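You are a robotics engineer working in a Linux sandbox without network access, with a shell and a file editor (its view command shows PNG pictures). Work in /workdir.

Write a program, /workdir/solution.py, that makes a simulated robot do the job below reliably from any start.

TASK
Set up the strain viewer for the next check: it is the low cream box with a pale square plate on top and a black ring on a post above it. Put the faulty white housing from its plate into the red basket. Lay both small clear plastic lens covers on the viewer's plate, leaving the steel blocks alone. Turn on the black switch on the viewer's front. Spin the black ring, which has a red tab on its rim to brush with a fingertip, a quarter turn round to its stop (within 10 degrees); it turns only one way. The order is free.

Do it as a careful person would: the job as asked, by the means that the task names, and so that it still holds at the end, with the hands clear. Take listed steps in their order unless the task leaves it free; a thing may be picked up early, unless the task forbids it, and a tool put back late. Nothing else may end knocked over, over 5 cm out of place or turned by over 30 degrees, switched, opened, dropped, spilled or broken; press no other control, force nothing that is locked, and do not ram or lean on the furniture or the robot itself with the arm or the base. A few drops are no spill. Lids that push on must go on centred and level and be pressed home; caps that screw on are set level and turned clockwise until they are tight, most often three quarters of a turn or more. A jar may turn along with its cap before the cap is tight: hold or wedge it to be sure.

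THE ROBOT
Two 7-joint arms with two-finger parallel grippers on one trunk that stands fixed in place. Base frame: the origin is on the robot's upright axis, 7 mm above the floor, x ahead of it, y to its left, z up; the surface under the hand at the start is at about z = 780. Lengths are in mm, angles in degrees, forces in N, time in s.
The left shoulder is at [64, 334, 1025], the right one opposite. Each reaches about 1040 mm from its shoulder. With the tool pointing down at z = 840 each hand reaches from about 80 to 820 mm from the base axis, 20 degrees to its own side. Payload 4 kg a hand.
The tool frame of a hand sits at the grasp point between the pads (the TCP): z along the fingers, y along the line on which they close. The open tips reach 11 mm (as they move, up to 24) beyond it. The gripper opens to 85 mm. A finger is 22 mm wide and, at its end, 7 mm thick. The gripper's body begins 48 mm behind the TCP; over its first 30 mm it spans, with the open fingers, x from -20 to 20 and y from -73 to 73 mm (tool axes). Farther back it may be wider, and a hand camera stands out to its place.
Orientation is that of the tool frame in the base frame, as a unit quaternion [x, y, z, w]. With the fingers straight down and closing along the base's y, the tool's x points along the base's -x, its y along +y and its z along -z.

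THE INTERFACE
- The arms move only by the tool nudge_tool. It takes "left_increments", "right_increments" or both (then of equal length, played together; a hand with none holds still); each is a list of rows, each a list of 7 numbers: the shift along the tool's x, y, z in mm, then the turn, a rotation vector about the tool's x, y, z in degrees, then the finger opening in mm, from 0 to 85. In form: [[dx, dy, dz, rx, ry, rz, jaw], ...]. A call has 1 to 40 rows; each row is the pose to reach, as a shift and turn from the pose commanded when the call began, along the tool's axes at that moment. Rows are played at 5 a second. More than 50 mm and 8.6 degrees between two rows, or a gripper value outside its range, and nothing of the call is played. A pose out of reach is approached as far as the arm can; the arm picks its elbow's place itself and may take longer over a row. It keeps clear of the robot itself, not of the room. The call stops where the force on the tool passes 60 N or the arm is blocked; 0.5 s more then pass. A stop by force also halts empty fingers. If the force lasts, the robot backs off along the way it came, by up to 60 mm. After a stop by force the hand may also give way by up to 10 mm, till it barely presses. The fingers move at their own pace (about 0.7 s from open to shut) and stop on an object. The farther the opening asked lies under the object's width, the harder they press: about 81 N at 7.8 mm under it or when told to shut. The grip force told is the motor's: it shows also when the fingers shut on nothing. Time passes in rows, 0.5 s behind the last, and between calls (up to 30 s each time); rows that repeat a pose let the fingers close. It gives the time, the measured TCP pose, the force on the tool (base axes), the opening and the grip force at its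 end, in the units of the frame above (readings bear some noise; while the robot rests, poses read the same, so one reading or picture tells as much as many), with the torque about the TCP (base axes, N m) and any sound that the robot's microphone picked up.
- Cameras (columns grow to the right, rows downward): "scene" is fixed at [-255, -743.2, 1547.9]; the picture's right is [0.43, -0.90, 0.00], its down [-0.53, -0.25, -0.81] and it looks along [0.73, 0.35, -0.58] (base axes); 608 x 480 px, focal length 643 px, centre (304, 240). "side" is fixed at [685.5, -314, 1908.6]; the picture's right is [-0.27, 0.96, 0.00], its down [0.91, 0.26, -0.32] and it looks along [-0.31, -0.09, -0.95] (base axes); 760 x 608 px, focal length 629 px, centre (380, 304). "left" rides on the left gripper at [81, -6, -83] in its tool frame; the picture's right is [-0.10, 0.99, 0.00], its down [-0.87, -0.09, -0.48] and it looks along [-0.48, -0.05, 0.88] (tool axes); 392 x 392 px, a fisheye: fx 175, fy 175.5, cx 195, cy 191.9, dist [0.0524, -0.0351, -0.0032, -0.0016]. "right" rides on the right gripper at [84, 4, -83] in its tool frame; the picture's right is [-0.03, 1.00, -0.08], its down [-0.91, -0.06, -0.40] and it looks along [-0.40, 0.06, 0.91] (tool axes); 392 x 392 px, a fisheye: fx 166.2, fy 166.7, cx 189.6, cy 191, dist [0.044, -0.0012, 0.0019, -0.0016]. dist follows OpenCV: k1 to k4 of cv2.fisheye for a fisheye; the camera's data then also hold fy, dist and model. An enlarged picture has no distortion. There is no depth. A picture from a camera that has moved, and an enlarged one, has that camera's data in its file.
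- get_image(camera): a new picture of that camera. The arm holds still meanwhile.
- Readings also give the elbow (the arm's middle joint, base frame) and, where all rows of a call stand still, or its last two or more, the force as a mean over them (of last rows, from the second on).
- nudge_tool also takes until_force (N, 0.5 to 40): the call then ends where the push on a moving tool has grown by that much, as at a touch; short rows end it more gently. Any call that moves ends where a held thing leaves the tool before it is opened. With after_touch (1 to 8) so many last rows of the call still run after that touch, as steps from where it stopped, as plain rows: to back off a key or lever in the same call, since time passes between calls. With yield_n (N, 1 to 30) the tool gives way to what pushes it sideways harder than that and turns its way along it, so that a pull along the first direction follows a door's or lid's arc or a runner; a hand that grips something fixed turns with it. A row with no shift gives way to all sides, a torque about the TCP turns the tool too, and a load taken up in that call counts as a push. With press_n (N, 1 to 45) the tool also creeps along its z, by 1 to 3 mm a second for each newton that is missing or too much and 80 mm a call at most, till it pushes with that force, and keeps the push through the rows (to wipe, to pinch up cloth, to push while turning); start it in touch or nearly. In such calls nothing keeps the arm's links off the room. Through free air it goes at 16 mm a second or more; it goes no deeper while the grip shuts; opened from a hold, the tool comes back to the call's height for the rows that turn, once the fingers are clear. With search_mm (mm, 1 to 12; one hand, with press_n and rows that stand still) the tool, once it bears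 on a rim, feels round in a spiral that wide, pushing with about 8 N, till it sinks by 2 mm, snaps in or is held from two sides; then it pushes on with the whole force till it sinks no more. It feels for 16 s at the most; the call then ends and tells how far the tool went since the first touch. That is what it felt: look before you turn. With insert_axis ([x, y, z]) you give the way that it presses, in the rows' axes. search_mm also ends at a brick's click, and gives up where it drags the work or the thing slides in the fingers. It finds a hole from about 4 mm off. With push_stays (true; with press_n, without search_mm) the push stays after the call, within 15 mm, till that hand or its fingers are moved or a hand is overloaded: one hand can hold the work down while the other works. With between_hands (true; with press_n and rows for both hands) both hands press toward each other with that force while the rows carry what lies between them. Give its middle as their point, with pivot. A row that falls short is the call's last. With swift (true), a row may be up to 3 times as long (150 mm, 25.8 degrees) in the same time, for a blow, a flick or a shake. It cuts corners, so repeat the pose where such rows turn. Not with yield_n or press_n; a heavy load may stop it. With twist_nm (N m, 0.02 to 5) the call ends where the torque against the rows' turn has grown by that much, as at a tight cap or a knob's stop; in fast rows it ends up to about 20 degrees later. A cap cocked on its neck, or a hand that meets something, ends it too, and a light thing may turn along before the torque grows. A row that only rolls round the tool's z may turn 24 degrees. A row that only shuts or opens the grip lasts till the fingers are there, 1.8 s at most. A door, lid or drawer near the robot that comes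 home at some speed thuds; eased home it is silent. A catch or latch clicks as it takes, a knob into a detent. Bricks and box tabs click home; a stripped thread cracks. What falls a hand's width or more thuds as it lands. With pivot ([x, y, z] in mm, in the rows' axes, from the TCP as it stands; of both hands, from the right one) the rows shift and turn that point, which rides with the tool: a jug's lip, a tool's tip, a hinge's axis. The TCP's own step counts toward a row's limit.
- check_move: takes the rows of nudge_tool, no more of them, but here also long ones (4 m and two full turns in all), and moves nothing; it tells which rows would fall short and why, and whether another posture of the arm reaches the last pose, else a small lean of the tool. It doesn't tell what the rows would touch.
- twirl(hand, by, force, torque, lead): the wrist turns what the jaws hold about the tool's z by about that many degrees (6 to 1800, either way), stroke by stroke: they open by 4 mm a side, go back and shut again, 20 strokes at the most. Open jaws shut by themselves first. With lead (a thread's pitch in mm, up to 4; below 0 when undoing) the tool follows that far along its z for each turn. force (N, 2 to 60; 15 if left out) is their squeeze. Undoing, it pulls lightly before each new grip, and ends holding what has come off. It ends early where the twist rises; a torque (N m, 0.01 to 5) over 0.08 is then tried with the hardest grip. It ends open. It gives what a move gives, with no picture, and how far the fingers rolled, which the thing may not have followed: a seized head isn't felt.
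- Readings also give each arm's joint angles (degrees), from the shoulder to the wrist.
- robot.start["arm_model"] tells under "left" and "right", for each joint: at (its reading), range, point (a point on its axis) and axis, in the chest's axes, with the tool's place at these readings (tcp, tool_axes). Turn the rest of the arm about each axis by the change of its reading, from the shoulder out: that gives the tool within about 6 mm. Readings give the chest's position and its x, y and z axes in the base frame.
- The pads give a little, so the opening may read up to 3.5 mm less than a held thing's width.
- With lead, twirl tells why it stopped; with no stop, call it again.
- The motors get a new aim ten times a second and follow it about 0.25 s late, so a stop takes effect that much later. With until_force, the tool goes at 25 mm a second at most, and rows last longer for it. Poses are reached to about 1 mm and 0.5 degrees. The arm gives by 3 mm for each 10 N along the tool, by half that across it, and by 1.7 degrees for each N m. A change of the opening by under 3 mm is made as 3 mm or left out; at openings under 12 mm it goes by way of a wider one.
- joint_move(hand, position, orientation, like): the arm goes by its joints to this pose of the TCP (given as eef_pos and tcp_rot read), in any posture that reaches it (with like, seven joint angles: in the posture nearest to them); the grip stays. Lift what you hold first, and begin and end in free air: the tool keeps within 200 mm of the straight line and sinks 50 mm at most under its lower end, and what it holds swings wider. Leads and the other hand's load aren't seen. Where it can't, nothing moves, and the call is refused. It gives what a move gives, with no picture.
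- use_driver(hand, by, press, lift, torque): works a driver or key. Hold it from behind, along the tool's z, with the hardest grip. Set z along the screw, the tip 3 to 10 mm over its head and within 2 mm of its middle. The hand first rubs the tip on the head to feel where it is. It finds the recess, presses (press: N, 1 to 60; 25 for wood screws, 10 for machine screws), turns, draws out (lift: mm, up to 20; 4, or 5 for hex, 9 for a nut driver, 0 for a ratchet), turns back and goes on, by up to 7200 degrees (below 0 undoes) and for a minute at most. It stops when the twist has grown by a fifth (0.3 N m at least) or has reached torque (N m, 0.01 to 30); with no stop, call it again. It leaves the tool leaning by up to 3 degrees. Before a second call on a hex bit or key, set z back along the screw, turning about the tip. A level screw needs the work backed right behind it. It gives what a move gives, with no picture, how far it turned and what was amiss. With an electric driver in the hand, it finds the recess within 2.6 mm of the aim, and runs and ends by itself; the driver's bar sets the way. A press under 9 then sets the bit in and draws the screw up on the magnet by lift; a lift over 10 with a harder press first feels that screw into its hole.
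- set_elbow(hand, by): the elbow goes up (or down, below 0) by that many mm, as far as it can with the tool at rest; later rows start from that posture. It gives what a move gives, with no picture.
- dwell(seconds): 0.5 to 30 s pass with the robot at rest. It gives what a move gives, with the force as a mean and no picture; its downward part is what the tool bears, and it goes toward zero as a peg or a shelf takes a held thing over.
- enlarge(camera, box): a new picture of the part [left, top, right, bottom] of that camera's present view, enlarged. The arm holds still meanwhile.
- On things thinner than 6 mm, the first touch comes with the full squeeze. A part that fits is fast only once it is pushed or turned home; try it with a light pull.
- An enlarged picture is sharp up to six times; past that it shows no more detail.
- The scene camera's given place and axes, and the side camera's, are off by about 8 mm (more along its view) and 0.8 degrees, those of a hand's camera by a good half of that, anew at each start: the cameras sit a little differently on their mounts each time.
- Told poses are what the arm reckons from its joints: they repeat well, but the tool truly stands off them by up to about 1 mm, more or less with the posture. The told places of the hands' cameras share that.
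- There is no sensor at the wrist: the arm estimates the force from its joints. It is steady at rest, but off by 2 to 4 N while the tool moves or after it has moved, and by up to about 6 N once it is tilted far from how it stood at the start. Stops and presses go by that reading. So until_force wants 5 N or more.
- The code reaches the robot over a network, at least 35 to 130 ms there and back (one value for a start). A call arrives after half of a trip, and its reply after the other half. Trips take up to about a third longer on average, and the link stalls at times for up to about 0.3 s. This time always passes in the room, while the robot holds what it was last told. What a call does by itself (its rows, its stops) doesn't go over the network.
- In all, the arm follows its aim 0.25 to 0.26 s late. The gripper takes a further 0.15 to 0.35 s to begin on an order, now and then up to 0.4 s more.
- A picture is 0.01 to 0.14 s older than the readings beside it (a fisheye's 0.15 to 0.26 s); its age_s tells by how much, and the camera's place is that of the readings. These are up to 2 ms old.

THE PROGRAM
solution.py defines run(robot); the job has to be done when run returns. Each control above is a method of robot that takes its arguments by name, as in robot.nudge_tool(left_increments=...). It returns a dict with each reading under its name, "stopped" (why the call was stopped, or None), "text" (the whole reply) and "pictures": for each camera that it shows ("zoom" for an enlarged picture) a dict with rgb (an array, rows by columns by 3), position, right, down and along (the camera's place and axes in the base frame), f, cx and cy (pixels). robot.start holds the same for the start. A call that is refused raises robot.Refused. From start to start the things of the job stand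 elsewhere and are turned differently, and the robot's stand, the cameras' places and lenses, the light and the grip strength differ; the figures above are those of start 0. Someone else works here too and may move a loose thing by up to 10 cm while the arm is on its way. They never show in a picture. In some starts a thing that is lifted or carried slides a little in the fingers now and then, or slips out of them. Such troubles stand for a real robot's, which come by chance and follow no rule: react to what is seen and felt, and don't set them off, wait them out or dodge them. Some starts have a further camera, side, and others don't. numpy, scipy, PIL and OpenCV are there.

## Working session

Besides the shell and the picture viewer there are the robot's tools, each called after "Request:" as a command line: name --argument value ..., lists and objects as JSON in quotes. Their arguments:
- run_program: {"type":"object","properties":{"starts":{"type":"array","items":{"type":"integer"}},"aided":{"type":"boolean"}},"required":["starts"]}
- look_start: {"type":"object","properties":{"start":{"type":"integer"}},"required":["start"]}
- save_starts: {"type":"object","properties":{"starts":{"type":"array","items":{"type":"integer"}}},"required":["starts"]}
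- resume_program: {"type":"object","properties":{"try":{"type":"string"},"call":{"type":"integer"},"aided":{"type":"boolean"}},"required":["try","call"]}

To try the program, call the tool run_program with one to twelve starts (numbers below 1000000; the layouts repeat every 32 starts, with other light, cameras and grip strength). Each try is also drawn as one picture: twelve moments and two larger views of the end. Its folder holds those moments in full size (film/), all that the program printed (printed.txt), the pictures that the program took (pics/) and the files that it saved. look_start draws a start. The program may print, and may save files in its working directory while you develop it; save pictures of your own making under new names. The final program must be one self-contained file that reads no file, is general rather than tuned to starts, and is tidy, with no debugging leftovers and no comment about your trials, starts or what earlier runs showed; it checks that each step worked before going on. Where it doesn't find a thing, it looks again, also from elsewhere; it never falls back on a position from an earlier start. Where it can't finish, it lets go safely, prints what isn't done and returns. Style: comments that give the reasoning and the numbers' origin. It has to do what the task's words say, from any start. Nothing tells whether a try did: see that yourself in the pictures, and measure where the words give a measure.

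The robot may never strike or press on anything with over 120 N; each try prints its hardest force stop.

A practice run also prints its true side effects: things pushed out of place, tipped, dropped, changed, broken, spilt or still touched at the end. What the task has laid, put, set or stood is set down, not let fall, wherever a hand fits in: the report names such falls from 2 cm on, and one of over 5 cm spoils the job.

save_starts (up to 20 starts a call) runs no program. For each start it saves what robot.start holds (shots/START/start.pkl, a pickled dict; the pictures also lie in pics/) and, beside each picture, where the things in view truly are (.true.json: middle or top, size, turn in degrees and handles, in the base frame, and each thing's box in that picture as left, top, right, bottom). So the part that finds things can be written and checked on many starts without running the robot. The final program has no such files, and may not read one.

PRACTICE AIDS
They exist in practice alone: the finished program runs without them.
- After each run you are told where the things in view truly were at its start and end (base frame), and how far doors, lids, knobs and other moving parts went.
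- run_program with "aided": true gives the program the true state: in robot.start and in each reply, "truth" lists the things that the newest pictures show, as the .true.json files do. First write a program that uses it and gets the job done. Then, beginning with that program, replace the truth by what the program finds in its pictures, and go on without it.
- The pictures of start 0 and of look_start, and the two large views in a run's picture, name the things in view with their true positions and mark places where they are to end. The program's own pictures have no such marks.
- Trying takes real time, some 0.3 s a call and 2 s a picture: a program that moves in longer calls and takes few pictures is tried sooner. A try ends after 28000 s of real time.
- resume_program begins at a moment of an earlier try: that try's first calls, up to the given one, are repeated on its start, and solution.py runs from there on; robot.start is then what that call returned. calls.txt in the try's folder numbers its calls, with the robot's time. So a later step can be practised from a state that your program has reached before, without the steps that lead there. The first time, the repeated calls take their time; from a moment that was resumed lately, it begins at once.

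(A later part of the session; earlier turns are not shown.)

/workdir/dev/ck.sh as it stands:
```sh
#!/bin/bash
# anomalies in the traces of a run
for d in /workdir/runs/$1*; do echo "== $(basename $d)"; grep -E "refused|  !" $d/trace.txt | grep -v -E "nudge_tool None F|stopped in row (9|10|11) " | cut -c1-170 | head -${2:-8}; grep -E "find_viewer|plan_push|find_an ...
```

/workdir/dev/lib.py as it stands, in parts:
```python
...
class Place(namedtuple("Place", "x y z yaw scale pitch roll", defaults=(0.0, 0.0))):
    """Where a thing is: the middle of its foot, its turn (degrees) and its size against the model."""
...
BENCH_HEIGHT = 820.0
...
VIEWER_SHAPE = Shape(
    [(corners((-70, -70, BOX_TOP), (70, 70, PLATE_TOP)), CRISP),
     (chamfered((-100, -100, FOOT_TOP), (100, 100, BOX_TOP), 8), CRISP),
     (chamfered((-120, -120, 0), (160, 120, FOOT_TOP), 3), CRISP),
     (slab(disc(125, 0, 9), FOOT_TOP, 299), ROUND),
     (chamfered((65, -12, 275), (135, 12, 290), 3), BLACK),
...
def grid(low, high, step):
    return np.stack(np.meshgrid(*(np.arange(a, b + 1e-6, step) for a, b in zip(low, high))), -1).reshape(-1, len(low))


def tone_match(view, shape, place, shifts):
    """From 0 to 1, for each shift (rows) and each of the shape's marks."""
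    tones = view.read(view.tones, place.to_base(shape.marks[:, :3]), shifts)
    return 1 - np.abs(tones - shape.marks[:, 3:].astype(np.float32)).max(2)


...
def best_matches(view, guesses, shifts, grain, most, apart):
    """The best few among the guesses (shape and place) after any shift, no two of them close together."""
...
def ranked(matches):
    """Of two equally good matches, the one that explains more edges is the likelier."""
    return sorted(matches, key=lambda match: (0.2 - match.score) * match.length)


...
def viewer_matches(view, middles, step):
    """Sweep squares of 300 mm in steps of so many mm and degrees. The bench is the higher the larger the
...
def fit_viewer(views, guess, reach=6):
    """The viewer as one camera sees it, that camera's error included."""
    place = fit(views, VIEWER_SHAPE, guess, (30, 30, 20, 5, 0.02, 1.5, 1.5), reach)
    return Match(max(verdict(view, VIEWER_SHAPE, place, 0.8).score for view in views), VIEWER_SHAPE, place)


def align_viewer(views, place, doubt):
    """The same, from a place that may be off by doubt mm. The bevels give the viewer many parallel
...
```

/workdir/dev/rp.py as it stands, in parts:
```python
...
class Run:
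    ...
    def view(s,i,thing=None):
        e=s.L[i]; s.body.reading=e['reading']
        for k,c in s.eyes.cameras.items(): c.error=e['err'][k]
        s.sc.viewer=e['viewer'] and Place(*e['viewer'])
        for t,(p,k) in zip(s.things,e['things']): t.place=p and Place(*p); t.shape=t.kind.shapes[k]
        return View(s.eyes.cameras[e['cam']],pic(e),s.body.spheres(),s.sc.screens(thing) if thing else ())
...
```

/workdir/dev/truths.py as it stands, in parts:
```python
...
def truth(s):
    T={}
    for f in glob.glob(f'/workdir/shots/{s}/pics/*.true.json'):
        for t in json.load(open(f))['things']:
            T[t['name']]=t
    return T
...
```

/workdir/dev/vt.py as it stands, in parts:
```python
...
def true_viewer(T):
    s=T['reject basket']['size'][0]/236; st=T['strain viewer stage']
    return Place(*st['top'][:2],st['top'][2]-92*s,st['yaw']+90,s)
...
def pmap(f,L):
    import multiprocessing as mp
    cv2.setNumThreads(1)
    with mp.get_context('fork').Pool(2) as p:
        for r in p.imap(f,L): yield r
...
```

```bash
cd /workdir/dev; cp -r src src_032; ./ck.sh 032 5; for n in 300 303 310; do echo == $n; grep -v -E "measure_viewer|  !" ../runs/032_start$n/trace.txt | cut -c1-150 | head -70; done
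```

```text
== 032_start207
109 #38   ! nudge_tool stopped in row 26 (right hand): the force on the tool changed by as much as was asked; the F [-1.7, 0.3, 0.7] w 51.8 dq 0 []
110 #38   ! nudge_tool stopped in row 3 (right hand): the force on the tool changed by as much as was asked; the  F [-1.7, 1.0, 0.8] w 51.8 dq 0 []
  [0.57];ring_turn -0.1 [0.92];ring_turn 90.5 [0.9];switch_turn None ;switch_turn 0.0 [0.77];switch_turn 89.8 [0.69];ring_turn 89.7 [0.83];switch_turn 89.8 [0.7];

== 032_start300
134 #39   ! nudge_tool stopped in row 26 (right hand): the force on the tool changed by as much as was asked; the F [-1.6, -1.3, 2.4] w 44.5 dq 0 []
  [0.69];ring_turn 0.2 [0.46, 0.82];ring_turn 90.2 [0.89];switch_turn None ;switch_turn 0.0 [0.66];switch_turn 90.2 [0.77];ring_turn 90.2 [0.74];switch_turn 90.2 [0.77];

== 032_start301
22 #3   ! joint_move None F [0.7, 0.1, -1.2] w 85.1 dq 26 []
102 #43   ! nudge_tool stopped in row 26 (right hand): the force on the tool changed by as much as was asked; the F [0.9, -0.5, 1.1] w 45.9 dq 0 []
240 #56   ! joint_move None F [0.1, 0.9, -0.1] w 85.1 dq 9 []
  [0.7];ring_turn -0.4 [0.34, 0.88];ring_turn 89.6 [0.82];switch_turn None ;switch_turn -0.1 [0.76];switch_turn 90.5 [0.77];ring_turn 90.1 [0.74];switch_turn 90.4 [0.77];

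== 032_start302
121 #35   ! nudge_tool stopped in row 26 (right hand): the force on the tool changed by as much as was asked; the F [0.2, -2.2, 2.7] w 44.3 dq 0 []
  [0.63];plan_push [  0.4 -12.1  91.9] ;ring_turn 0.0 [0.6];ring_turn 90.4 [0.76];switch_turn None ;switch_turn 0.0 [0.73];switch_turn None ;switch_turn 90.2 [0.62];ring_turn 90.1 [0.86];switch_turn 90.1 [0.6];

== 032_start303
37 #5   ! joint_move None F [0.8, 1.9, 0.5] w 85.1 dq 11 []
144 #45   ! nudge_tool stopped in row 24 (right hand): the force on the tool changed by as much as was asked; the F [1.0, 1.2, 3.3] w 51.5 dq 0 []
146 #45   ! nudge_tool stopped in row 3 (right hand): the force on the tool changed by as much as was asked; the  F [1.7, 2.2, 3.7] w 51.5 dq 0 []
265 #60 refused joint_move the robot refused a move (it found no way there; nothing moved)
267 #60   ! joint_move None F [2.3, 2.5, 3.1] w 53.2 dq 10 []
  [0.65];ring_turn 0.1 [0.81];ring_turn 89.7 [0.75];switch_turn None ;switch_turn -0.0 [0.75];switch_turn 90.0 [0.62];ring_turn 90.5 [0.85];switch_turn 90.0 [0.62];

== 032_start304
146 #56   ! nudge_tool stopped in row 26 (right hand): the force on the tool changed by as much as was asked; the F [1.0, -0.9, 1.4] w 48.7 dq 0 []
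  [0.57];ring_turn None [0.1];ring_turn 0.6 [0.88];ring_turn 90.4 [0.9];switch_turn None ;switch_turn -0.1 [0.74];switch_turn 90.4 [0.63];ring_turn 90.1 [0.71];switch_turn 90.3 [0.64];

== 032_start305
104 #43   ! nudge_tool stopped in row 26 (right hand): the force on the tool changed by as much as was asked; the F [-0.9, 0.8, 0.1] w 44.3 dq 0 []
  [0.62];ring_turn -0.1 [-0.03, 0.79];ring_turn 87.9 [0.88];switch_turn None ;switch_turn 0.0 [0.7];switch_turn None ;switch_turn 90.2 [0.44];ring_turn 89.9 [0.81];switch_turn 90.2 [0.43];

== 032_start306
  [0.64];ring_turn 0.1 [0.89];ring_turn 90.6 [0.89];switch_turn None ;switch_turn -0.2 [0.76];switch_turn 90.6 [0.75];ring_turn 90.2 [0.78];switch_turn 90.6 [0.73];

== 032_start307
137 #67   ! nudge_tool stopped in row 26 (right hand): the force on the tool changed by as much as was asked; the F [-0.4, -0.5, 1.5] w 44.8 dq 0 []
  [0.61];ring_turn -0.2 [0.24, 0.75];ring_turn 90.5 [0.93];switch_turn None ;switch_turn 0.1 [0.81];switch_turn 90.5 [0.71];ring_turn 89.9 [0.72];switch_turn 90.5 [0.73];

== 032_start308
19 #3 refused joint_move the robot refused a move (it found no way there; nothing moved)
25 #3   ! joint_move None F [-2.3, 3.0, -1.4] w 85.1 dq 41 []
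106 #34   ! joint_move stopped (right hand): the held thing left the tool; the commanded pose is now the measured F [-0.5, 2.3, 0.7] w 45.3 dq 0 []
124 #37   ! joint_move None F [-4.2, 2.0, 0.9] w 78.0 dq 10 []
160 #40   ! nudge_tool stopped in row 26 (right hand): the force on the tool changed by as much as was asked; the F [-5.0, 2.2, -0.2] w 49.2 dq 0 []
  [0.62];ring_turn 0.0 [0.79];ring_turn 90.2 [0.85];switch_turn None ;switch_turn -0.2 [0.71];switch_turn 90.1 [0.76];ring_turn 89.7 [0.77];switch_turn 90.0 [0.76];

== 032_start309
109 #34   ! nudge_tool stopped in row 26 (right hand): the force on the tool changed by as much as was asked; the F [-0.7, 0.6, 0.8] w 56.1 dq 0 []
290 #61   ! joint_move None F [-0.1, -0.1, -1.6] w 50.3 dq 8 []
  [0.59];ring_turn -0.1 [0.0, 0.83];ring_turn 90.2 [0.87];switch_turn None ;switch_turn -0.2 [0.77];switch_turn 90.4 [0.76];ring_turn 90.1 [0.92];switch_turn 90.4 [0.76];

== 032_start310
278 #103   ! nudge_tool stopped in row 26 (right hand): the force on the tool changed by as much as was asked; the F [-1.0, 1.6, 1.0] w 51.5 dq 0 []
279 #103   ! nudge_tool stopped in row 3 (right hand): the force on the tool changed by as much as was asked; the  F [-0.7, 1.8, 0.3] w 51.5 dq 0 []
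485 #129   ! joint_move None F [-1.6, 0.5, 0.1] w 0.0 dq 9 []
find_viewer False  12 tiles [0.36, 0.28, 0.24, 0.22];  [0.23, 0.22, 0.04, 0.47];ring_turn -0.1 [0.82];ring_turn 90.1 [0.83];switch_turn None ;switch_turn -0.1 [0.79];switch_turn None ;switch_turn 90.1 [0.54];ring_turn 89.8 [0.82];switch_turn 90.1 [0.53];

== 300
0 #1 find_viewer True  [0.69] cpu 5
27 #11 find_near True bask at [-109.9  279.4   -0.9] yaw 17 sh 0 [0.55] cpu 0
27 #11 find_anywhere True bask at [-109.9  279.4   -0.9] yaw 17 sh 0 [0.7, 0.55] cpu 0
27 #13 find_near True hous at [-59.7  21.3  91.9] yaw 178 sh 0 [0.66] cpu 1
27 #13 find_anywhere True hous at [-59.7  21.3  91.9] yaw 178 sh 0 [0.48, 0.66] cpu 3
27 #19 find_near True lens at [217.6 139.4   0.1] yaw 77 sh 0 [0.73] cpu 1
27 #19 find_anywhere True lens at [217.6 139.4   0.1] yaw 77 sh 0 6 tiles [0.73, 0.62, 0.16, 0.14] cpu 5
27 #27 find_near True lens at [-152.2 -175.4    0. ] yaw 133 sh 0 [0.67] cpu 1
27 #27 find_anywhere True lens at [-152.2 -175.4    0. ] yaw 133 sh 0 8 tiles [0.67, 0.54, 0.14, 0.14] cpu 7
27 #28 confirm True bask at [-109.   280.    -1.3] yaw 17 sh 0 [0.57] cpu 0
27 #29 confirm True hous at [-59.6  21.4  91.8] yaw 179 sh 0 [0.67] cpu 0
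49 #32 find_near True hous at [-59.7  21.   91.9] yaw 178 sh 0 [0.71] cpu 1
49 #32 plan_transfer 11.4 tilt 37 w 45  cpu 2
55 #32 set_jaw 59.6 60.5  cpu 0
65 #33 confirm True hous at [-59.5  21.3  91.7] yaw 178 sh 0 [0.66] cpu 0
69 #33 stroke 0.2  cpu 0
72 #33 set_jaw 40.1 40.0  cpu 0
74 #33 set_jaw 59.6 60.5  cpu 0
78 #33 set_jaw 85.0 85.1  cpu 0
82 #37 find_near True hous at [ 14.  -46.8  92. ] yaw 180 sh 0 [0.13, 0.52] cpu 2
82 #37 plan_transfer 15.6 tilt 44 w 45  cpu 2
90 #37 set_jaw 59.6 60.2  cpu 0
93 #38 confirm True hous at [ 14.1 -47.   92.3] yaw 179 sh 0 [0.37] cpu 0
101 #38 stroke 0.5  cpu 0
103 #38 set_jaw 40.1 44.5  cpu 0
128 #39 confirm True bask at [-111.2  277.8   -0.1] yaw 16 sh 0 [0.48] cpu 0
134 #39 stroke 5.3  cpu 0
136 #39 set_jaw 59.6 59.2  cpu 0
141 #39 set_jaw 85.0 85.1  cpu 0
146 #42 find_near True hous at [-108.6  275.8    3.6] yaw 107 sh 0 [0.78] cpu 1
146 #43 confirm True lens at [216.6 139.9   0. ] yaw 77 sh 0 [0.35] cpu 0
151 #46 find_near True lens at [217.6 139.3   0.1] yaw 77 sh 0 [0.67] cpu 1
151 #46 plan_transfer 8.0 tilt 37 w 33  cpu 12
166 #46 set_jaw 56.2 56.3  cpu 0
170 #47 confirm True lens at [217.6 139.3  -0. ] yaw 77 sh 0 [0.72] cpu 0
174 #47 stroke 1.1  cpu 0
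177 #47 set_jaw 28.6 33.9  cpu 0
189 #47 stroke 5.4  cpu 0
192 #47 set_jaw 56.2 56.3  cpu 0
195 #47 set_jaw 85.0 85.1  cpu 0
198 #50 find_near True lens at [28.5 28.2 92.3] yaw 49 sh 0 [0.72] cpu 0
198 #52 confirm True lens at [-151.9 -175.8   -0. ] yaw 133 sh 0 [0.12, 0.66] cpu 0
209 #54 find_near True lens at [-151.8 -175.6    0. ] yaw 133 sh 0 [0.66] cpu 1
209 #54 plan_transfer 7.6 tilt 37 w 50  cpu 16
228 #54 set_jaw 64.6 65.3  cpu 0
238 #55 confirm True lens at [-151.8 -175.7   -0.4] yaw 133 sh 0 [0.66] cpu 0
242 #55 stroke 0.4  cpu 0
245 #55 set_jaw 45.1 48.3  cpu 0
257 #55 stroke 5.0  cpu 0
260 #55 set_jaw 64.6 65.3  cpu 0
264 #55 set_jaw 85.0 85.1  cpu 0
269 #58 find_near True lens at [-29.4 -29.9  92. ] yaw 134 sh 0 [0.67] cpu 0
269 #59 confirm True bask at [-111.5  278.    -0.1] yaw 16 sh 0 [0.62] cpu 0
269 #60 confirm True hous at [-108.8  275.1    2.6] yaw 107 sh 0 [0.47] cpu 0
269 #61 confirm True lens at [28.1 27.4 91.8] yaw 49 sh 0 [0.46] cpu 0
269 #62 confirm True lens at [-29.3 -29.9  91.9] yaw 134 sh 0 [0.62] cpu 0
269 #64 ring_turn 0.2 true [] [0.46, 0.82] cpu 0
274 #64 set_jaw 0.0 0.0  cpu 0
283 #64 stroke 0.7  cpu 0
297 #65 ring_turn 90.2 true [] [0.89] cpu 0
297 #65 switch_turn None true []  cpu 0
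300 #65 set_jaw 85.0 85.1  cpu 0
306 #68 switch_turn 0.0 true [] [0.66] cpu 0
310 #68 set_jaw 50.0 50.6  cpu 0
318 #68 stroke 0.7  cpu 0
335 #69 switch_turn 90.2 true [] [0.77] cpu 0
335 #70 ring_turn 90.2 true [] [0.74] cpu 0
335 #71 switch_turn 90.2 true [] [0.77] cpu 0
338 #71 set_jaw 85.0 85.1  cpu 0
== 303
0 #1 find_viewer True  [0.65] cpu 6
46 #12 find_near True bask at [-46.9 204.5   0.3] yaw 184 sh 0 [0.96] cpu 0
46 #12 find_anywhere True bask at [-46.9 204.5   0.3] yaw 184 sh 0 [0.95, 0.96] cpu 1
46 #14 find_near True hous at [-26.9 -49.3  91.9] yaw 204 sh 1 [0.64] cpu 1
46 #14 find_anywhere True hous at [-26.9 -49.3  91.9] yaw 204 sh 1 [0.66, 0.64] cpu 2
46 #22 find_near True lens at [219.7 121.5   0. ] yaw 208 sh 0 [0.7] cpu 1
46 #22 find_anywhere True lens at [219.7 121.5   0. ] yaw 208 sh 0 8 tiles [0.7, 0.62, 0.3, 0.14] cpu 7
46 #32 find_near True lens at [  82.7 -251.1    0. ] yaw 320 sh 0 [0.54] cpu 1
46 #32 find_anywhere True lens at [  82.7 -251.1    0. ] yaw 320 sh 0 10 tiles [0.54, 0.54, 0.28, 0.15] cpu 9
46 #33 confirm True bask at [-42.9 198.2  -0.3] yaw 183 sh 0 [0.32] cpu 0
46 #34 confirm True hous at [-26.9 -49.2  91.8] yaw 204 sh 1 [0.51] cpu 0
77 #37 find_near True hous at [-27.  -49.5  92.1] yaw 204 sh 1 [0.71] cpu 1
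77 #37 plan_transfer 11.8 tilt 50 w 52  cpu 3
84 #37 set_jaw 67.2 67.2  cpu 0
89 #38 confirm True hous at [-27.1 -49.6  92. ] yaw 204 sh 1 [0.46] cpu 0
94 #38 stroke 0.6  cpu 0
96 #38 set_jaw 47.7 52.1  cpu 0
112 #40 confirm False bask at [-41.9 193.7   3.3] yaw 183 sh 0 [0.15, 0.16] cpu 0
112 #43 find_near True bask at [-47.  204.1   0.4] yaw 184 sh 0 [0.77] cpu 0
112 #43 find_anywhere True bask at [-47.  204.1   0.4] yaw 184 sh 0 [0.16, 0.78, 0.77] cpu 1
139 #45 confirm True bask at [-47.  204.1   0.4] yaw 184 sh 0 [0.27, 0.82] cpu 0
144 #45 stroke 19.5  cpu 0
148 #45 set_jaw 67.2 67.5  cpu 0
153 #45 set_jaw 85.0 85.1  cpu 0
156 #47 find_near True hous at [-99.9 203.9   4. ] yaw 5 sh 1 [0.63] cpu 1
156 #49 confirm False lens at [215.7 119.3   3. ] yaw 208 sh 0 [0.0, 0.0] cpu 0
164 #51 find_near True lens at [218.1 121.2   0.3] yaw 208 sh 0 [0.59] cpu 1
164 #51 plan_transfer 7.6 tilt 30 w 58  cpu 14
181 #51 set_jaw 72.9 73.1  cpu 0
190 #52 confirm True lens at [217.8 121.5  -0.9] yaw 208 sh 0 [0.5] cpu 0
194 #52 stroke 0.9  cpu 0
197 #52 set_jaw 53.4 56.0  cpu 0
217 #52 stroke 4.2  cpu 0
219 #52 set_jaw 72.9 73.1  cpu 0
223 #52 set_jaw 85.0 85.1  cpu 0
238 #55 find_near True lens at [ 30.4 -30.7  92.1] yaw 225 sh 0 [0.66] cpu 1
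238 #57 confirm False lens at [  81.2 -246.2    3.1] yaw 320 sh 0 [0.18, 0.18] cpu 0
243 #60 find_near True lens at [  82.6 -251.2    0.1] yaw 320 sh 0 [0.44, 0.38] cpu 1
243 #60 plan_transfer 7.6 tilt 37 w 39  cpu 7
254 #60 set_jaw 53.6 53.2  cpu 0
265 #60 refused joint_move the robot refused a move (it found no way there; nothing moved)
279 #61 confirm True lens at [  82.8 -250.9   -0.8] yaw 320 sh 0 [0.33] cpu 0
284 #61 stroke 0.2  cpu 0
286 #61 set_jaw 34.1 34.4  cpu 0
288 #61 set_jaw 53.6 53.2  cpu 0
294 #61 set_jaw 85.0 85.1  cpu 0
298 #64 find_near True lens at [ 150.6 -200.5   -0.2] yaw 318 sh 1 [0.13, 0.5] cpu 1
298 #64 plan_transfer 9.7 tilt 37 w 58  cpu 9
311 #64 set_jaw 72.8 73.1  cpu 0
316 #66 confirm True lens at [ 150.6 -200.5   -0.2] yaw 318 sh 1 [0.09, 0.61] cpu 0
321 #66 stroke 0.6  cpu 0
323 #66 set_jaw 53.3 56.0  cpu 0
346 #66 stroke 5.4  cpu 0
349 #66 set_jaw 72.8 73.1  cpu 0
353 #66 set_jaw 85.0 85.1  cpu 0
366 #69 find_near True lens at [-27.4  31.   92.2] yaw 300 sh 0 [0.53] cpu 0
366 #70 confirm True bask at [-46.1 207.   -1.1] yaw 184 sh 0 [0.81] cpu 0
366 #71 confirm True hous at [-100.   203.6    4.5] yaw 5 sh 1 [0.72] cpu 0
366 #73 confirm True lens at [ 30.5 -30.7  92.1] yaw 225 sh 0 [0.24, 0.68] cpu 0
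366 #74 confirm True lens at [-27.4  30.9  92.3] yaw 300 sh 0 [0.54] cpu 0
366 #76 ring_turn 0.1 true [] [0.81] cpu 0
372 #76 set_jaw 0.0 0.0  cpu 0
381 #76 stroke 0.7  cpu 0
398 #77 ring_turn 89.7 true [] [0.75] cpu 0
398 #77 switch_turn None true []  cpu 0
401 #77 set_jaw 85.0 84.8  cpu 0
407 #79 switch_turn -0.0 true [] [0.75] cpu 0
410 #79 set_jaw 50.0 50.1  cpu 0
418 #79 stroke 0.5  cpu 0
431 #80 switch_turn 90.0 true [] [0.62] cpu 0
== 310
0 #15 find_viewer False  12 tiles [0.36, 0.28, 0.24, 0.22] cpu 61
66 #21 find_viewer True  [0.23, 0.22, 0.04, 0.47] cpu 23
128 #36 find_near True bask at [ -9.9 314.5  -0.2] yaw 178 sh 0 [0.88] cpu 0
128 #36 find_anywhere True bask at [ -9.9 314.5  -0.2] yaw 178 sh 0 [0.04, 0.87, 0.88] cpu 1
128 #81 find_near True hous at [69.9 31.2 92. ] yaw 78 sh 1 [0.53] cpu 1
128 #81 find_anywhere True hous at [69.9 31.2 92. ] yaw 78 sh 1 45 tiles [0.53, 0.46, 0.36, 0.34] cpu 59
128 #88 find_near True lens at [-91.5 164.3   0. ] yaw 126 sh 0 [0.61] cpu 0
128 #88 find_anywhere True lens at [-91.5 164.3   0. ] yaw 126 sh 0 7 tiles [0.61, 0.53, 0.18, 0.17] cpu 6
128 #96 find_near True lens at [-141.2 -244.3    0. ] yaw 17 sh 0 [0.47] cpu 0
128 #96 find_anywhere True lens at [-141.2 -244.3    0. ] yaw 17 sh 0 8 tiles [0.56, 0.47, 0.2, 0.19] cpu 6
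128 #97 confirm True bask at [ -8.9 316.   -0. ] yaw 178 sh 0 [0.72] cpu 0
128 #98 confirm True hous at [69.7 31.4 92. ] yaw 78 sh 1 [0.68] cpu 0
214 #101 find_near True hous at [70.1 31.1 92. ] yaw 78 sh 1 [0.66] cpu 1
214 #101 plan_transfer 10.7 tilt 30 w 52  cpu 3
220 #101 set_jaw 66.7 67.2  cpu 0
235 #102 confirm True hous at [70.1 31.  91.9] yaw 78 sh 1 [0.79] cpu 0
240 #102 stroke 0.6  cpu 0
243 #102 set_jaw 47.2 52.5  cpu 0
272 #103 confirm True bask at [ -9.1 314.7  -1.6] yaw 178 sh 0 [0.31] cpu 0
278 #103 stroke 9.7  cpu 0
281 #103 set_jaw 66.7 67.2  cpu 0
286 #103 set_jaw 85.0 85.1  cpu 0
290 #105 find_near True hous at [ -8.9 302.6   4. ] yaw 268 sh 1 [0.8] cpu 1
290 #106 confirm True lens at [-91.  165.2   0.4] yaw 126 sh 0 [0.82] cpu 0
294 #108 find_near True lens at [-91.4 165.1   0.3] yaw 126 sh 0 [0.82] cpu 1
294 #108 plan_transfer 11.7 tilt 30 w 38  cpu 11
308 #108 set_jaw 62.7 63.2  cpu 0
316 #109 confirm True lens at [-91.8 165.   -0.5] yaw 126 sh 0 [0.65] cpu 0
321 #109 stroke 0.7  cpu 0
324 #109 set_jaw 33.8 33.9  cpu 0
326 #109 set_jaw 62.7 63.2  cpu 0
331 #109 set_jaw 85.0 85.1  cpu 0
334 #112 find_near True lens at [-148.3  188.5    0.1] yaw 125 sh 0 [0.08, 0.73] cpu 1
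334 #112 plan_transfer 11.3 tilt 37 w 57  cpu 14
352 #112 set_jaw 82.1 81.9  cpu 0
363 #113 confirm True lens at [-148.8  188.6   -0.8] yaw 126 sh 0 [0.8] cpu 0
368 #113 stroke 0.8  cpu 0
370 #113 set_jaw 53.0 65.3  cpu 0
388 #113 stroke 4.2  cpu 0
391 #113 set_jaw 82.1 82.9  cpu 0
394 #113 set_jaw 85.0 85.1  cpu 0
404 #116 find_near True lens at [-29.5  29.4  92.3] yaw 75 sh 0 [0.73] cpu 1
404 #117 confirm True lens at [-141.  -243.7   -0.1] yaw 17 sh 0 [0.36] cpu 0
417 #119 find_near True lens at [-142.2 -244.5    0.2] yaw 17 sh 0 [0.63] cpu 0
417 #119 plan_transfer 7.1 tilt 37 w 38  cpu 11
431 #119 set_jaw 53.3 53.1  cpu 0
434 #120 confirm True lens at [-142.  -244.7   -0.5] yaw 17 sh 0 [0.71] cpu 0
439 #120 stroke 0.3  cpu 0
441 #120 set_jaw 33.8 36.5  cpu 0
454 #120 stroke 8.0  cpu 0
456 #120 set_jaw 53.3 53.6  cpu 0
460 #120 set_jaw 85.0 85.1  cpu 0
475 #122 find_near True lens at [ 29.1 -28.5  92.2] yaw 60 sh 0 [0.72] cpu 0
475 #124 confirm True bask at [ -9.3 314.9  -1.6] yaw 178 sh 0 [-0.0, 0.81] cpu 0
475 #126 confirm True hous at [ -8.9 302.6   4.1] yaw 268 sh 1 [0.0, 0.78] cpu 0
475 #127 confirm True lens at [-29.2  29.   91.9] yaw 75 sh 0 [0.71] cpu 0
475 #128 confirm True lens at [ 29.1 -28.3  92.3] yaw 60 sh 0 [0.67] cpu 0
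475 #129 ring_turn -0.1 true [] [0.82] cpu 0
481 #129 set_jaw 0.0 0.0  cpu 0
492 #129 stroke 0.5  cpu 0
508 #130 ring_turn 90.1 true [] [0.83] cpu 0
508 #130 switch_turn None true []  cpu 0
511 #130 set_jaw 85.0 84.8  cpu 0
517 #133 switch_turn -0.1 true [] [0.79] cpu 0
520 #133 set_jaw 50.0 49.9  cpu 0
529 #133 stroke 0.7  cpu 0
542 #133 switch_turn None true []  cpu 0
544 #133 set_jaw 85.0 84.8  cpu 0
548 #135 switch_turn 90.1 true [] [0.54] cpu 0
548 #136 ring_turn 89.8 true [] [0.82] cpu 0
```

```bash
cd /workdir/dev; export OMP_NUM_THREADS=1 OPENBLAS_NUM_THREADS=1; grep measure_viewer ../runs/032_start303/trace.txt | head -9 | cut -c1-170; grep -E "measure_viewer|find_viewer" ../runs/032_start310/trace.txt | head -9 | cut -c1-170;  python3 rp.py 032_start310:0,1,2,5,16,17,20,21 032_start303:2,4,6,8
```

```text
18 #3 measure_viewer True right [ 280.8 -726.4  881.3  186.1] 1.078  cam [-0.  -0.  -0.  -0.3  0.   0.4] [0.66] cpu 1
25 #5 measure_viewer True right [ 278.7 -722.8  892.8  185.7] 1.061  cam [-3.6  0.8 -1.9 -0.  -0.1  0.6] [0.73] cpu 1
46 #7 measure_viewer True right [ 278.1 -726.5  891.9  185.6] 1.056  cam [-4.3 -0.6  3.8  0.1 -0.2  0.7] [0.74] cpu 0
46 #9 measure_viewer True scene [ 278.1 -726.6  890.5  185.6] 1.064  cam [2.6 4.  8.7 0.3 0.5 0.7] [0.64] cpu 1
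77 #36 measure_viewer True right [ 278.4 -726.8  886.6  185.6] 1.087  cam [-4.1  1.1 -8.1 -0.1 -0.3  0.7] [0.73] cpu 1
156 #46 measure_viewer True right [ 278.2 -726.1  887.2  185.7] 1.085  cam [-3.1  1.4 -7.8 -0.1 -0.3  0.6] [0.61] cpu 0
164 #50 measure_viewer False right [ 278.2 -726.1  887.2  185.7] 1.085  cam [-3.1  1.4 -7.8 -0.1 -0.3  0.6] [0.0] cpu 0
238 #54 measure_viewer True right [ 278.2 -726.1  887.1  185.6] 1.084  cam [-4.1  1.7 -7.3 -0.  -0.2  0.7] [0.74] cpu 0
243 #58 measure_viewer True right [ 278.2 -726.2  887.2  185.6] 1.083  cam [-4.5  1.5 -7.  -0.  -0.2  0.7] [0.72] cpu 0
0 #15 find_viewer False  12 tiles [0.36, 0.28, 0.24, 0.22] cpu 61
66 #21 find_viewer True  [0.23, 0.22, 0.04, 0.47] cpu 23
102 #23 measure_viewer True right [ 440.4 -590.5  884.2   -1.3] 1.078  cam [-0.  -0.   0.  -0.2  0.3 -0.1] [0.5] cpu 1
108 #25 measure_viewer True right [ 445.6 -596.7  872.6   -1.4] 1.109  cam [ 2.2 -2.2 -2.8 -0.2  0.3  0. ] [0.63] cpu 1
128 #27 measure_viewer True right [ 437.3 -595.5  879.7   -1.4] 1.090  cam [ 5.5  1.8 -2.3 -0.2  0.4  0. ] [0.74] cpu 0
128 #29 measure_viewer True scene [ 437.3 -595.4  880.6   -1.4] 1.085  cam [ 4.9 10.9 -4.  -0.8  0.2 -0.3] [0.65] cpu 1
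214 #100 measure_viewer True right [ 437.3 -595.4  882.    -1.4] 1.078  cam [ 5.3  0.3  2.3 -0.2  0.4  0.1] [0.75] cpu 0
290 #104 measure_viewer True right [ 437.4 -595.4  882.1   -1.5] 1.077  cam [ 5.3  0.4  2.6 -0.2  0.3  0.1] [0.42] cpu 0
294 #107 measure_viewer True right [ 437.4 -595.4  882.    -1.5] 1.077  cam [ 5.3  0.4  2.6 -0.2  0.3  0.1] [0.43] cpu 0
```

View /workdir/dev/m1.png

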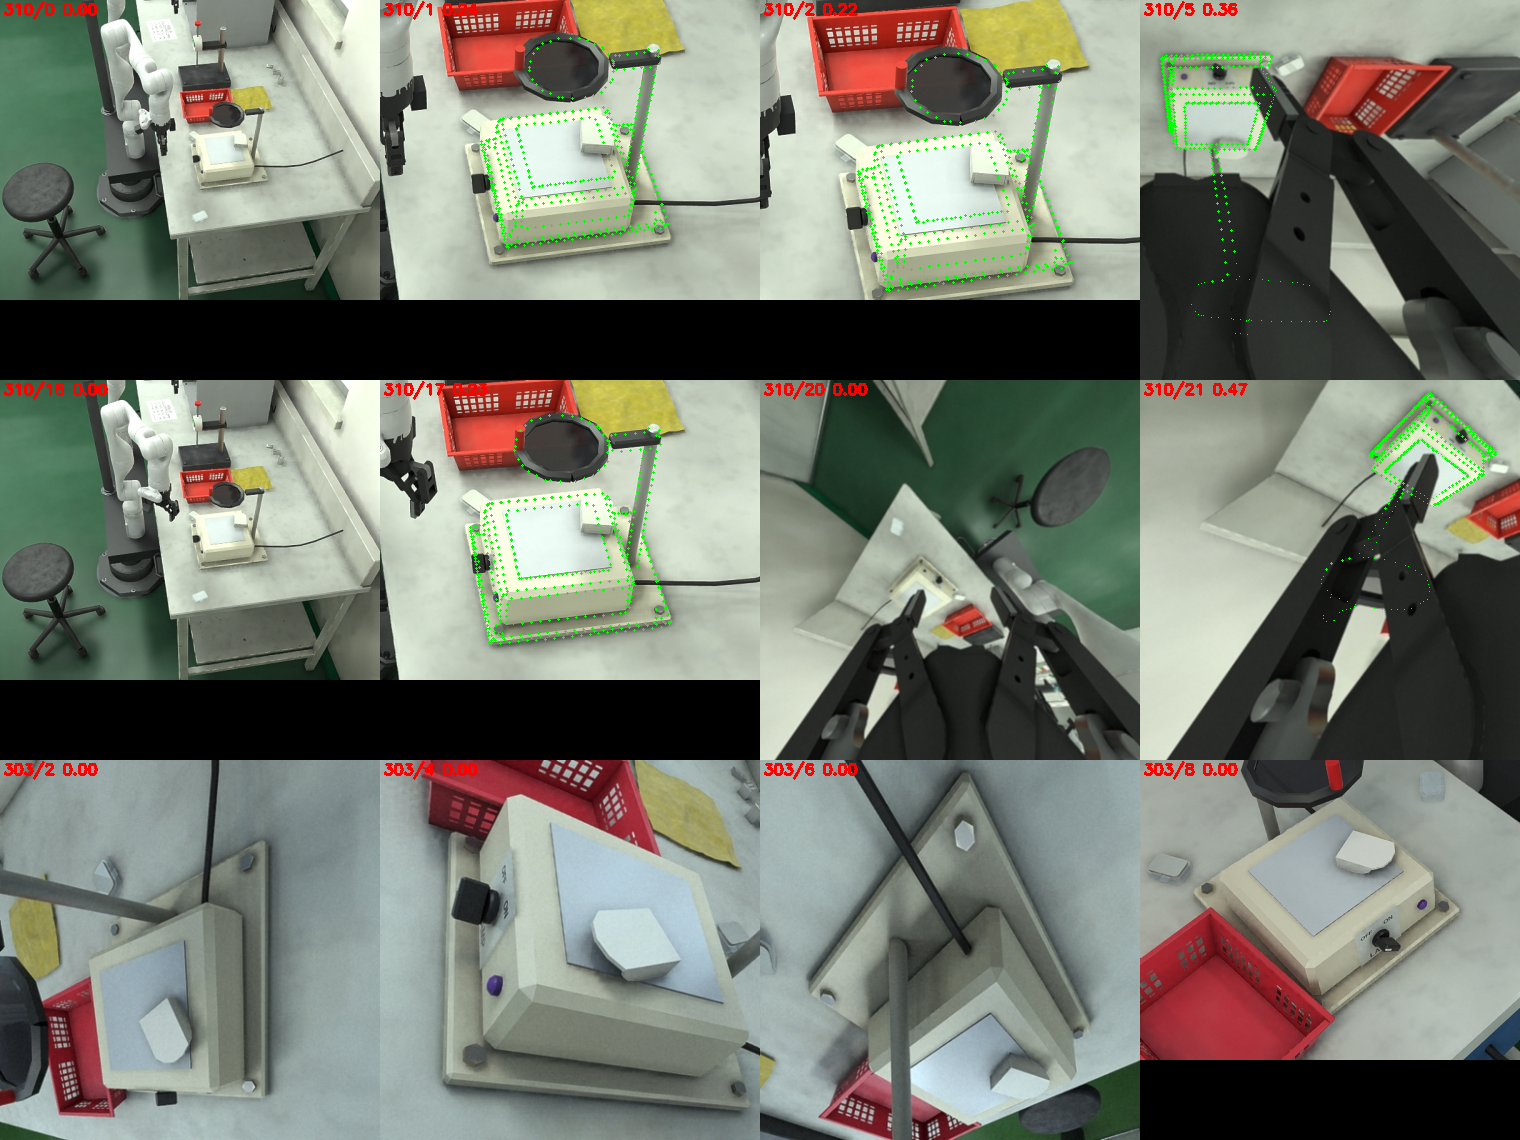

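```bash
cd /workdir/dev; export OMP_NUM_THREADS=1 OPENBLAS_NUM_THREADS=1; cat > e.py <<'E'
from rp import *
r=Run('032_start310')
T=truth(310%32); tv=true_viewer(T); print('true',tv)
for i in (0,1,2,17):
    v=r.view(i)
    if i==0:
        middles = [middle for middle in grid((-600, -900), (900, 900), 300) if 200 < np.linalg.norm(middle) < 1150]
        M=viewer_matches(v,middles,10)
        for m in M[:4]: print(round(m.score,2),np.array(m.place))
        g=M[0].place; continue
    M=viewer_matches(v,[g[:2]],5)
    print(i)
    for m in M[:12]:
        f=fit_viewer([v],m.place); print(round(m.score,2),np.array(m.place[:5]),round(f.score,2),np.array(f.place))
    a=align_viewer([v],Place(437.3,-595.4,882,-1.4,1.077),70); print('aligned',a.score,np.array(a.place))
E
python3 e.py
```

```text
true Place(x=437.0, y=-596.0, z=881.9830508474577, yaw=-2.0, scale=1.076271186440678, pitch=0.0, roll=0.0)
0.29 [ 440.   -550.    881.5     0.      1.07    0.      0.  ]
0.28 [ 470.   -490.    832.3     0.      1.01    0.      0.  ]
0.28 [ 460.   -520.    856.9     0.      1.04    0.      0.  ]
0.26 [ 440.   -520.    856.9     0.      1.04    0.      0.  ]
1
0.32 [ 440.   -555.    881.5   355.      1.07] 0.23 [ 437.88 -558.85  885.39  356.21    1.08   -0.15   -0.73]
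0.31 [ 435.   -505.    847.95    0.      1.03] 0.19 [ 435.56 -501.23  845.2    -1.3     1.03    0.28   -0.59]
0.31 [ 455.   -520.    859.14  355.      1.05] 0.22 [ 455.14 -517.48  858.54  355.9     1.05    0.13    0.4 ]
0.3 [ 435.   -520.    859.14    0.      1.05] 0.19 [ 436.54 -519.82  860.43   -0.76    1.05    0.2    -0.16]
0.29 [ 435.   -545.    870.32    0.      1.06] 0.23 [ 434.22 -550.67  873.77   -1.55    1.07    0.29   -1.48]
0.29 [ 465.   -495.    836.77  355.      1.02] 0.18 [ 465.72 -499.73  840.28  355.6     1.03   -0.11    0.38]
0.29 [ 470.   -495.    836.77    0.      1.02] 0.24 [ 468.27 -498.27  840.95   -1.3     1.03    0.59   -0.32]
0.29 [ 460.   -510.    847.95  355.      1.03] 0.22 [ 460.06 -508.77  849.9   355.54    1.04   -0.09    0.67]
0.27 [ 445.   -535.    870.32  355.      1.06] 0.18 [ 442.72 -538.13  873.8   355.94    1.07    0.32    0.38]
0.27 [ 470.   -465.    814.41    0.      0.99] 0.13 [ 468.91 -463.58  812.44    0.5     0.99    0.38    0.15]
0.27 [ 435.   -550.    881.5     0.      1.07] 0.5 [ 433.77 -557.09  891.53   -1.54    1.09    0.16    0.75]
0.27 [ 470.   -480.    825.59    0.      1.01] 0.18 [ 469.32 -484.71  829.34   -1.87    1.02   -0.74   -0.25]
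aligned 0.503910063666025 [ 427.54 -576.57  915.64   -1.54    1.07    0.16    0.76]
2
0.31 [ 435.   -520.    859.14    0.      1.05] 0.21 [ 434.4  -522.95  862.98   -1.58    1.05    0.03   -0.2 ]
0.29 [ 435.   -505.    847.95    0.      1.03] 0.13 [ 434.88 -504.03  847.59    0.28    1.03    0.05    0.  ]
0.29 [ 470.   -495.    836.77  355.      1.02] 0.16 [ 468.8  -494.67  836.98  355.61    1.02   -0.06    0.01]
0.29 [ 455.   -520.    859.14  355.      1.05] 0.21 [ 455.08 -517.84  859.06  355.93    1.05    0.1     0.35]
0.28 [ 460.   -510.    847.95  355.      1.03] 0.18 [ 460.23 -507.99  849.03  354.93    1.03   -0.19    0.65]
0.26 [ 470.   -480.    825.59    0.      1.01] 0.11 [ 470.01 -483.82  826.78   -0.66    1.01   -0.55   -0.3 ]
0.26 [ 470.   -495.    836.77    0.      1.02] 0.22 [ 469.06 -496.68  839.87   -0.86    1.03    0.34   -0.1 ]
0.25 [ 435.   -540.    870.32    0.      1.06] 0.18 [ 434.67 -541.7   873.73   -1.17    1.07    0.23    0.78]
0.24 [ 440.   -550.    881.5   355.      1.07] 0.37 [ 436.12 -555.65  888.27  357.86    1.09   -0.22    0.44]
0.24 [ 455.   -540.    870.32  355.      1.06] 0.17 [ 453.96 -541.22  869.69  355.74    1.06    0.05   -0.17]
0.23 [ 470.   -465.    814.41    0.      0.99] 0.11 [ 468.65 -464.08  813.43   -0.45    0.99   -0.01    0.29]
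0.22 [ 435.   -550.    881.5     0.      1.07] 0.52 [ 433.71 -557.03  891.53   -1.52    1.09    0.18    0.77]
aligned 0.5210098184144125 [ 426.55 -579.43  919.23   -1.52    1.07    0.18    0.77]
17
0.32 [ 435.   -505.    847.95    0.      1.03] 0.18 [ 435.95 -501.63  845.29   -0.64    1.03    0.41   -0.44]
0.31 [ 440.   -555.    881.5   355.      1.07] 0.23 [ 437.77 -559.2   885.42  356.26    1.08   -0.15   -0.77]
0.31 [ 455.   -520.    859.14  355.      1.05] 0.21 [ 455.25 -517.26  858.27  355.97    1.05    0.13    0.42]
0.3 [ 435.   -520.    859.14    0.      1.05] 0.19 [ 434.53 -521.22  861.68   -0.89    1.05    0.39   -0.12]
0.29 [ 470.   -495.    836.77  355.      1.02] 0.21 [ 468.41 -495.06  837.17  356.31    1.02    0.22   -0.32]
0.29 [ 435.   -545.    870.32    0.      1.06] 0.23 [ 434.2  -550.45  873.6    -1.53    1.07    0.29   -1.4 ]
0.28 [ 460.   -510.    847.95  355.      1.03] 0.21 [ 460.22 -508.93  849.49  355.67    1.04   -0.15    0.7 ]
0.28 [ 470.   -500.    836.77    0.      1.02] 0.16 [ 468.7  -500.35  841.86   -0.36    1.03    0.05    1.  ]
0.27 [ 470.   -465.    814.41    0.      0.99] 0.12 [ 468.92 -466.14  813.94    0.1     0.99   -0.22    0.24]
0.27 [ 470.   -480.    825.59    0.      1.01] 0.2 [ 469.3  -484.67  829.28   -2.01    1.01   -0.81   -0.24]
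0.27 [ 445.   -535.    870.32  355.      1.06] 0.2 [ 441.9  -539.73  874.77  356.17    1.07    0.32    0.43]
0.26 [ 435.   -550.    881.5     0.      1.07] 0.49 [ 433.78 -557.09  891.55   -1.55    1.09    0.16    0.76]
aligned 0.493483625955282 [ 425.85 -581.85  922.2    -1.55    1.07    0.16    0.76]
```

```bash
cd /workdir/dev; export OMP_NUM_THREADS=1 OPENBLAS_NUM_THREADS=1; cat > vb.py <<'E'
"""first fit of the viewer from the fixed camera, over all logged runs"""
from rp import *
def vm(view,middles,step,lo,hi,n,ystep=None):
    matches, shifts = [], grid((-150, -150, 0), (150, 150, 0), step)
    for scale, (x, y) in itertools.product(np.linspace(lo,hi,n), middles):
        place = Place(x, y, BENCH_HEIGHT * scale, 0, scale)
        likely = shifts[tone_match(view, VIEWER_SHAPE, place, shifts).mean(1) > 0.6]
        for quarter in range(0, 360, 90) if len(likely) else ():
            guesses = [(VIEWER_SHAPE, place._replace(yaw=quarter + yaw)) for yaw in range(0, 90, ystep or step)]
            matches += best_matches(view, guesses, likely, 0.4 * step, 1, 50)
    return ranked(matches)
def one(run):
    try: r=Run(run); v=r.view(1); b=r.L[1]['best']
    except Exception: return None
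    g=np.round(np.array(b[2][:2])/10)*10; out=[]
    def fits(M): return [fit_viewer([v],m.place) for m in M[:10]]
    t0=time.process_time(); A=fits(vm(v,[g],5,.925,1.075,12)); t1=time.process_time()
    MB=vm(v,[g],5,.9,1.1,16); B=fits(MB); t2=time.process_time()
    C=[align_viewer([v],m.place,25) for m in MB[:3]]; t3=time.process_time()
    best=max(m.score for m in A+B+C)
    return run,b[0],best,[max(m.score for m in X) for X in (A,B,C)],[sum(m.score>best-.08 for m in X) for X in (A,B,C)],C[0].score,(t1-t0,t2-t1,t3-t2)
R={}
for d in sorted(glob.glob('/workdir/runs/0[123]*')):
    if os.path.exists(d+'/log.pkl') and d.split('/')[-1]>'015': R[d.split('start')[1]]=d.split('/')[-1]
A=[x for x in pmap(one,list(R.values())) if x]
for x in A:
    if min(x[3])<x[2]-.08 or min(x[4])<2 or x[5]<x[2]-.08 or x[2]<.47: print(x[0],np.array(x[1:3]),np.array(x[3]),x[4],round(x[5],2))
print(len(A),np.mean([x[4] for x in A],0),np.mean([x[6] for x in A],0))
E
time timeout 570 python3 vb.py
```

```text
015_start65 [0.62 0.61] [0.61 0.61 0.61] [np.int64(2), np.int64(1), np.int64(3)] 0.61
015_start68 [0.62 0.6 ] [0.6 0.6 0.6] [np.int64(2), np.int64(1), np.int64(3)] 0.6
015_start69 [0.6 0.6] [0.6 0.6 0.6] [np.int64(2), np.int64(1), np.int64(1)] 0.6
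015_start70 [0.61 0.59] [0.59 0.59 0.59] [np.int64(1), np.int64(1), np.int64(3)] 0.59
015_start75 [0.57 0.55] [0.55 0.55 0.55] [np.int64(1), np.int64(2), np.int64(3)] 0.55
015_start76 [0.69 0.7 ] [0.69 0.69 0.7 ] [np.int64(1), np.int64(2), np.int64(3)] 0.69
015_start79 [0.61 0.59] [0.59 0.59 0.59] [np.int64(1), np.int64(2), np.int64(3)] 0.59
017_start49 [0.32 0.63] [0.4  0.63 0.63] [np.int64(0), np.int64(2), np.int64(3)] 0.63
020_start50 [0.54 0.54] [0.54 0.54 0.54] [np.int64(1), np.int64(1), np.int64(3)] 0.54
017_start54 [0.74 0.73] [0.73 0.73 0.73] [np.int64(1), np.int64(2), np.int64(3)] 0.73
020_start61 [0.61 0.62] [0.61 0.6  0.62] [np.int64(1), np.int64(1), np.int64(3)] 0.62
024_start131 [0.64 0.63] [0.62 0.62 0.63] [np.int64(1), np.int64(2), np.int64(3)] 0.63
024_start135 [0.7  0.72] [0.71 0.71 0.72] [np.int64(2), np.int64(1), np.int64(2)] 0.71
024_start142 [0.63 0.63] [0.63 0.63 0.63] [np.int64(1), np.int64(2), np.int64(3)] 0.63
027_start209 [0.29 0.58] [0.58 0.58 0.58] [np.int64(1), np.int64(2), np.int64(3)] 0.58
027_start222 [0.57 0.56] [0.56 0.31 0.56] [np.int64(1), np.int64(0), np.int64(3)] 0.56
028_start201 [0.52 0.73] [0.73 0.73 0.73] [np.int64(1), np.int64(1), np.int64(3)] 0.73
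028_start202 [0.53 0.6 ] [0.6 0.6 0.6] [np.int64(1), np.int64(1), np.int64(3)] 0.6
028_start208 [0.58 0.7 ] [0.7 0.7 0.7] [np.int64(1), np.int64(2), np.int64(3)] 0.7
029_start225 [0.51 0.51] [0.51 0.51 0.51] [np.int64(1), np.int64(2), np.int64(3)] 0.51
029_start226 [0.65 0.65] [0.65 0.65 0.65] [np.int64(2), np.int64(2), np.int64(1)] 0.65
029_start229 [0.69 0.69] [0.69 0.69 0.69] [np.int64(1), np.int64(1), np.int64(1)] 0.69
030_start239 [0.5  0.49] [0.49 0.49 0.49] [np.int64(1), np.int64(2), np.int64(3)] 0.49
030_start215 [0.64 0.63] [0.63 0.63 0.63] [np.int64(1), np.int64(2), np.int64(3)] 0.63
030_start216 [0.61 0.61] [0.6  0.6  0.61] [np.int64(1), np.int64(2), np.int64(3)] 0.6
030_start220 [0.63 0.64] [0.64 0.64 0.64] [np.int64(1), np.int64(1), np.int64(2)] 0.64
032_start300 [0.69 0.69] [0.69 0.69 0.69] [np.int64(2), np.int64(1), np.int64(3)] 0.69
032_start302 [0.63 0.63] [0.63 0.63 0.63] [np.int64(1), np.int64(2), np.int64(2)] 0.63
032_start304 [0.57 0.57] [0.57 0.57 0.57] [np.int64(1), np.int64(1), np.int64(3)] 0.57
032_start305 [0.62 0.62] [0.62 0.62 0.62] [np.int64(1), np.int64(3), np.int64(3)] 0.62
032_start306 [0.64 0.65] [0.64 0.65 0.65] [np.int64(2), np.int64(1), np.int64(3)] 0.64
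032_start310 [0.24 0.5 ] [0.24 0.5  0.5 ] [np.int64(0), np.int64(1), np.int64(1)] 0.17
90 [2.11 2.29 2.8 ] [2.28 2.71 0.54]
real	4m15.581s
user	8m18.890s
sys	0m1.073s
```

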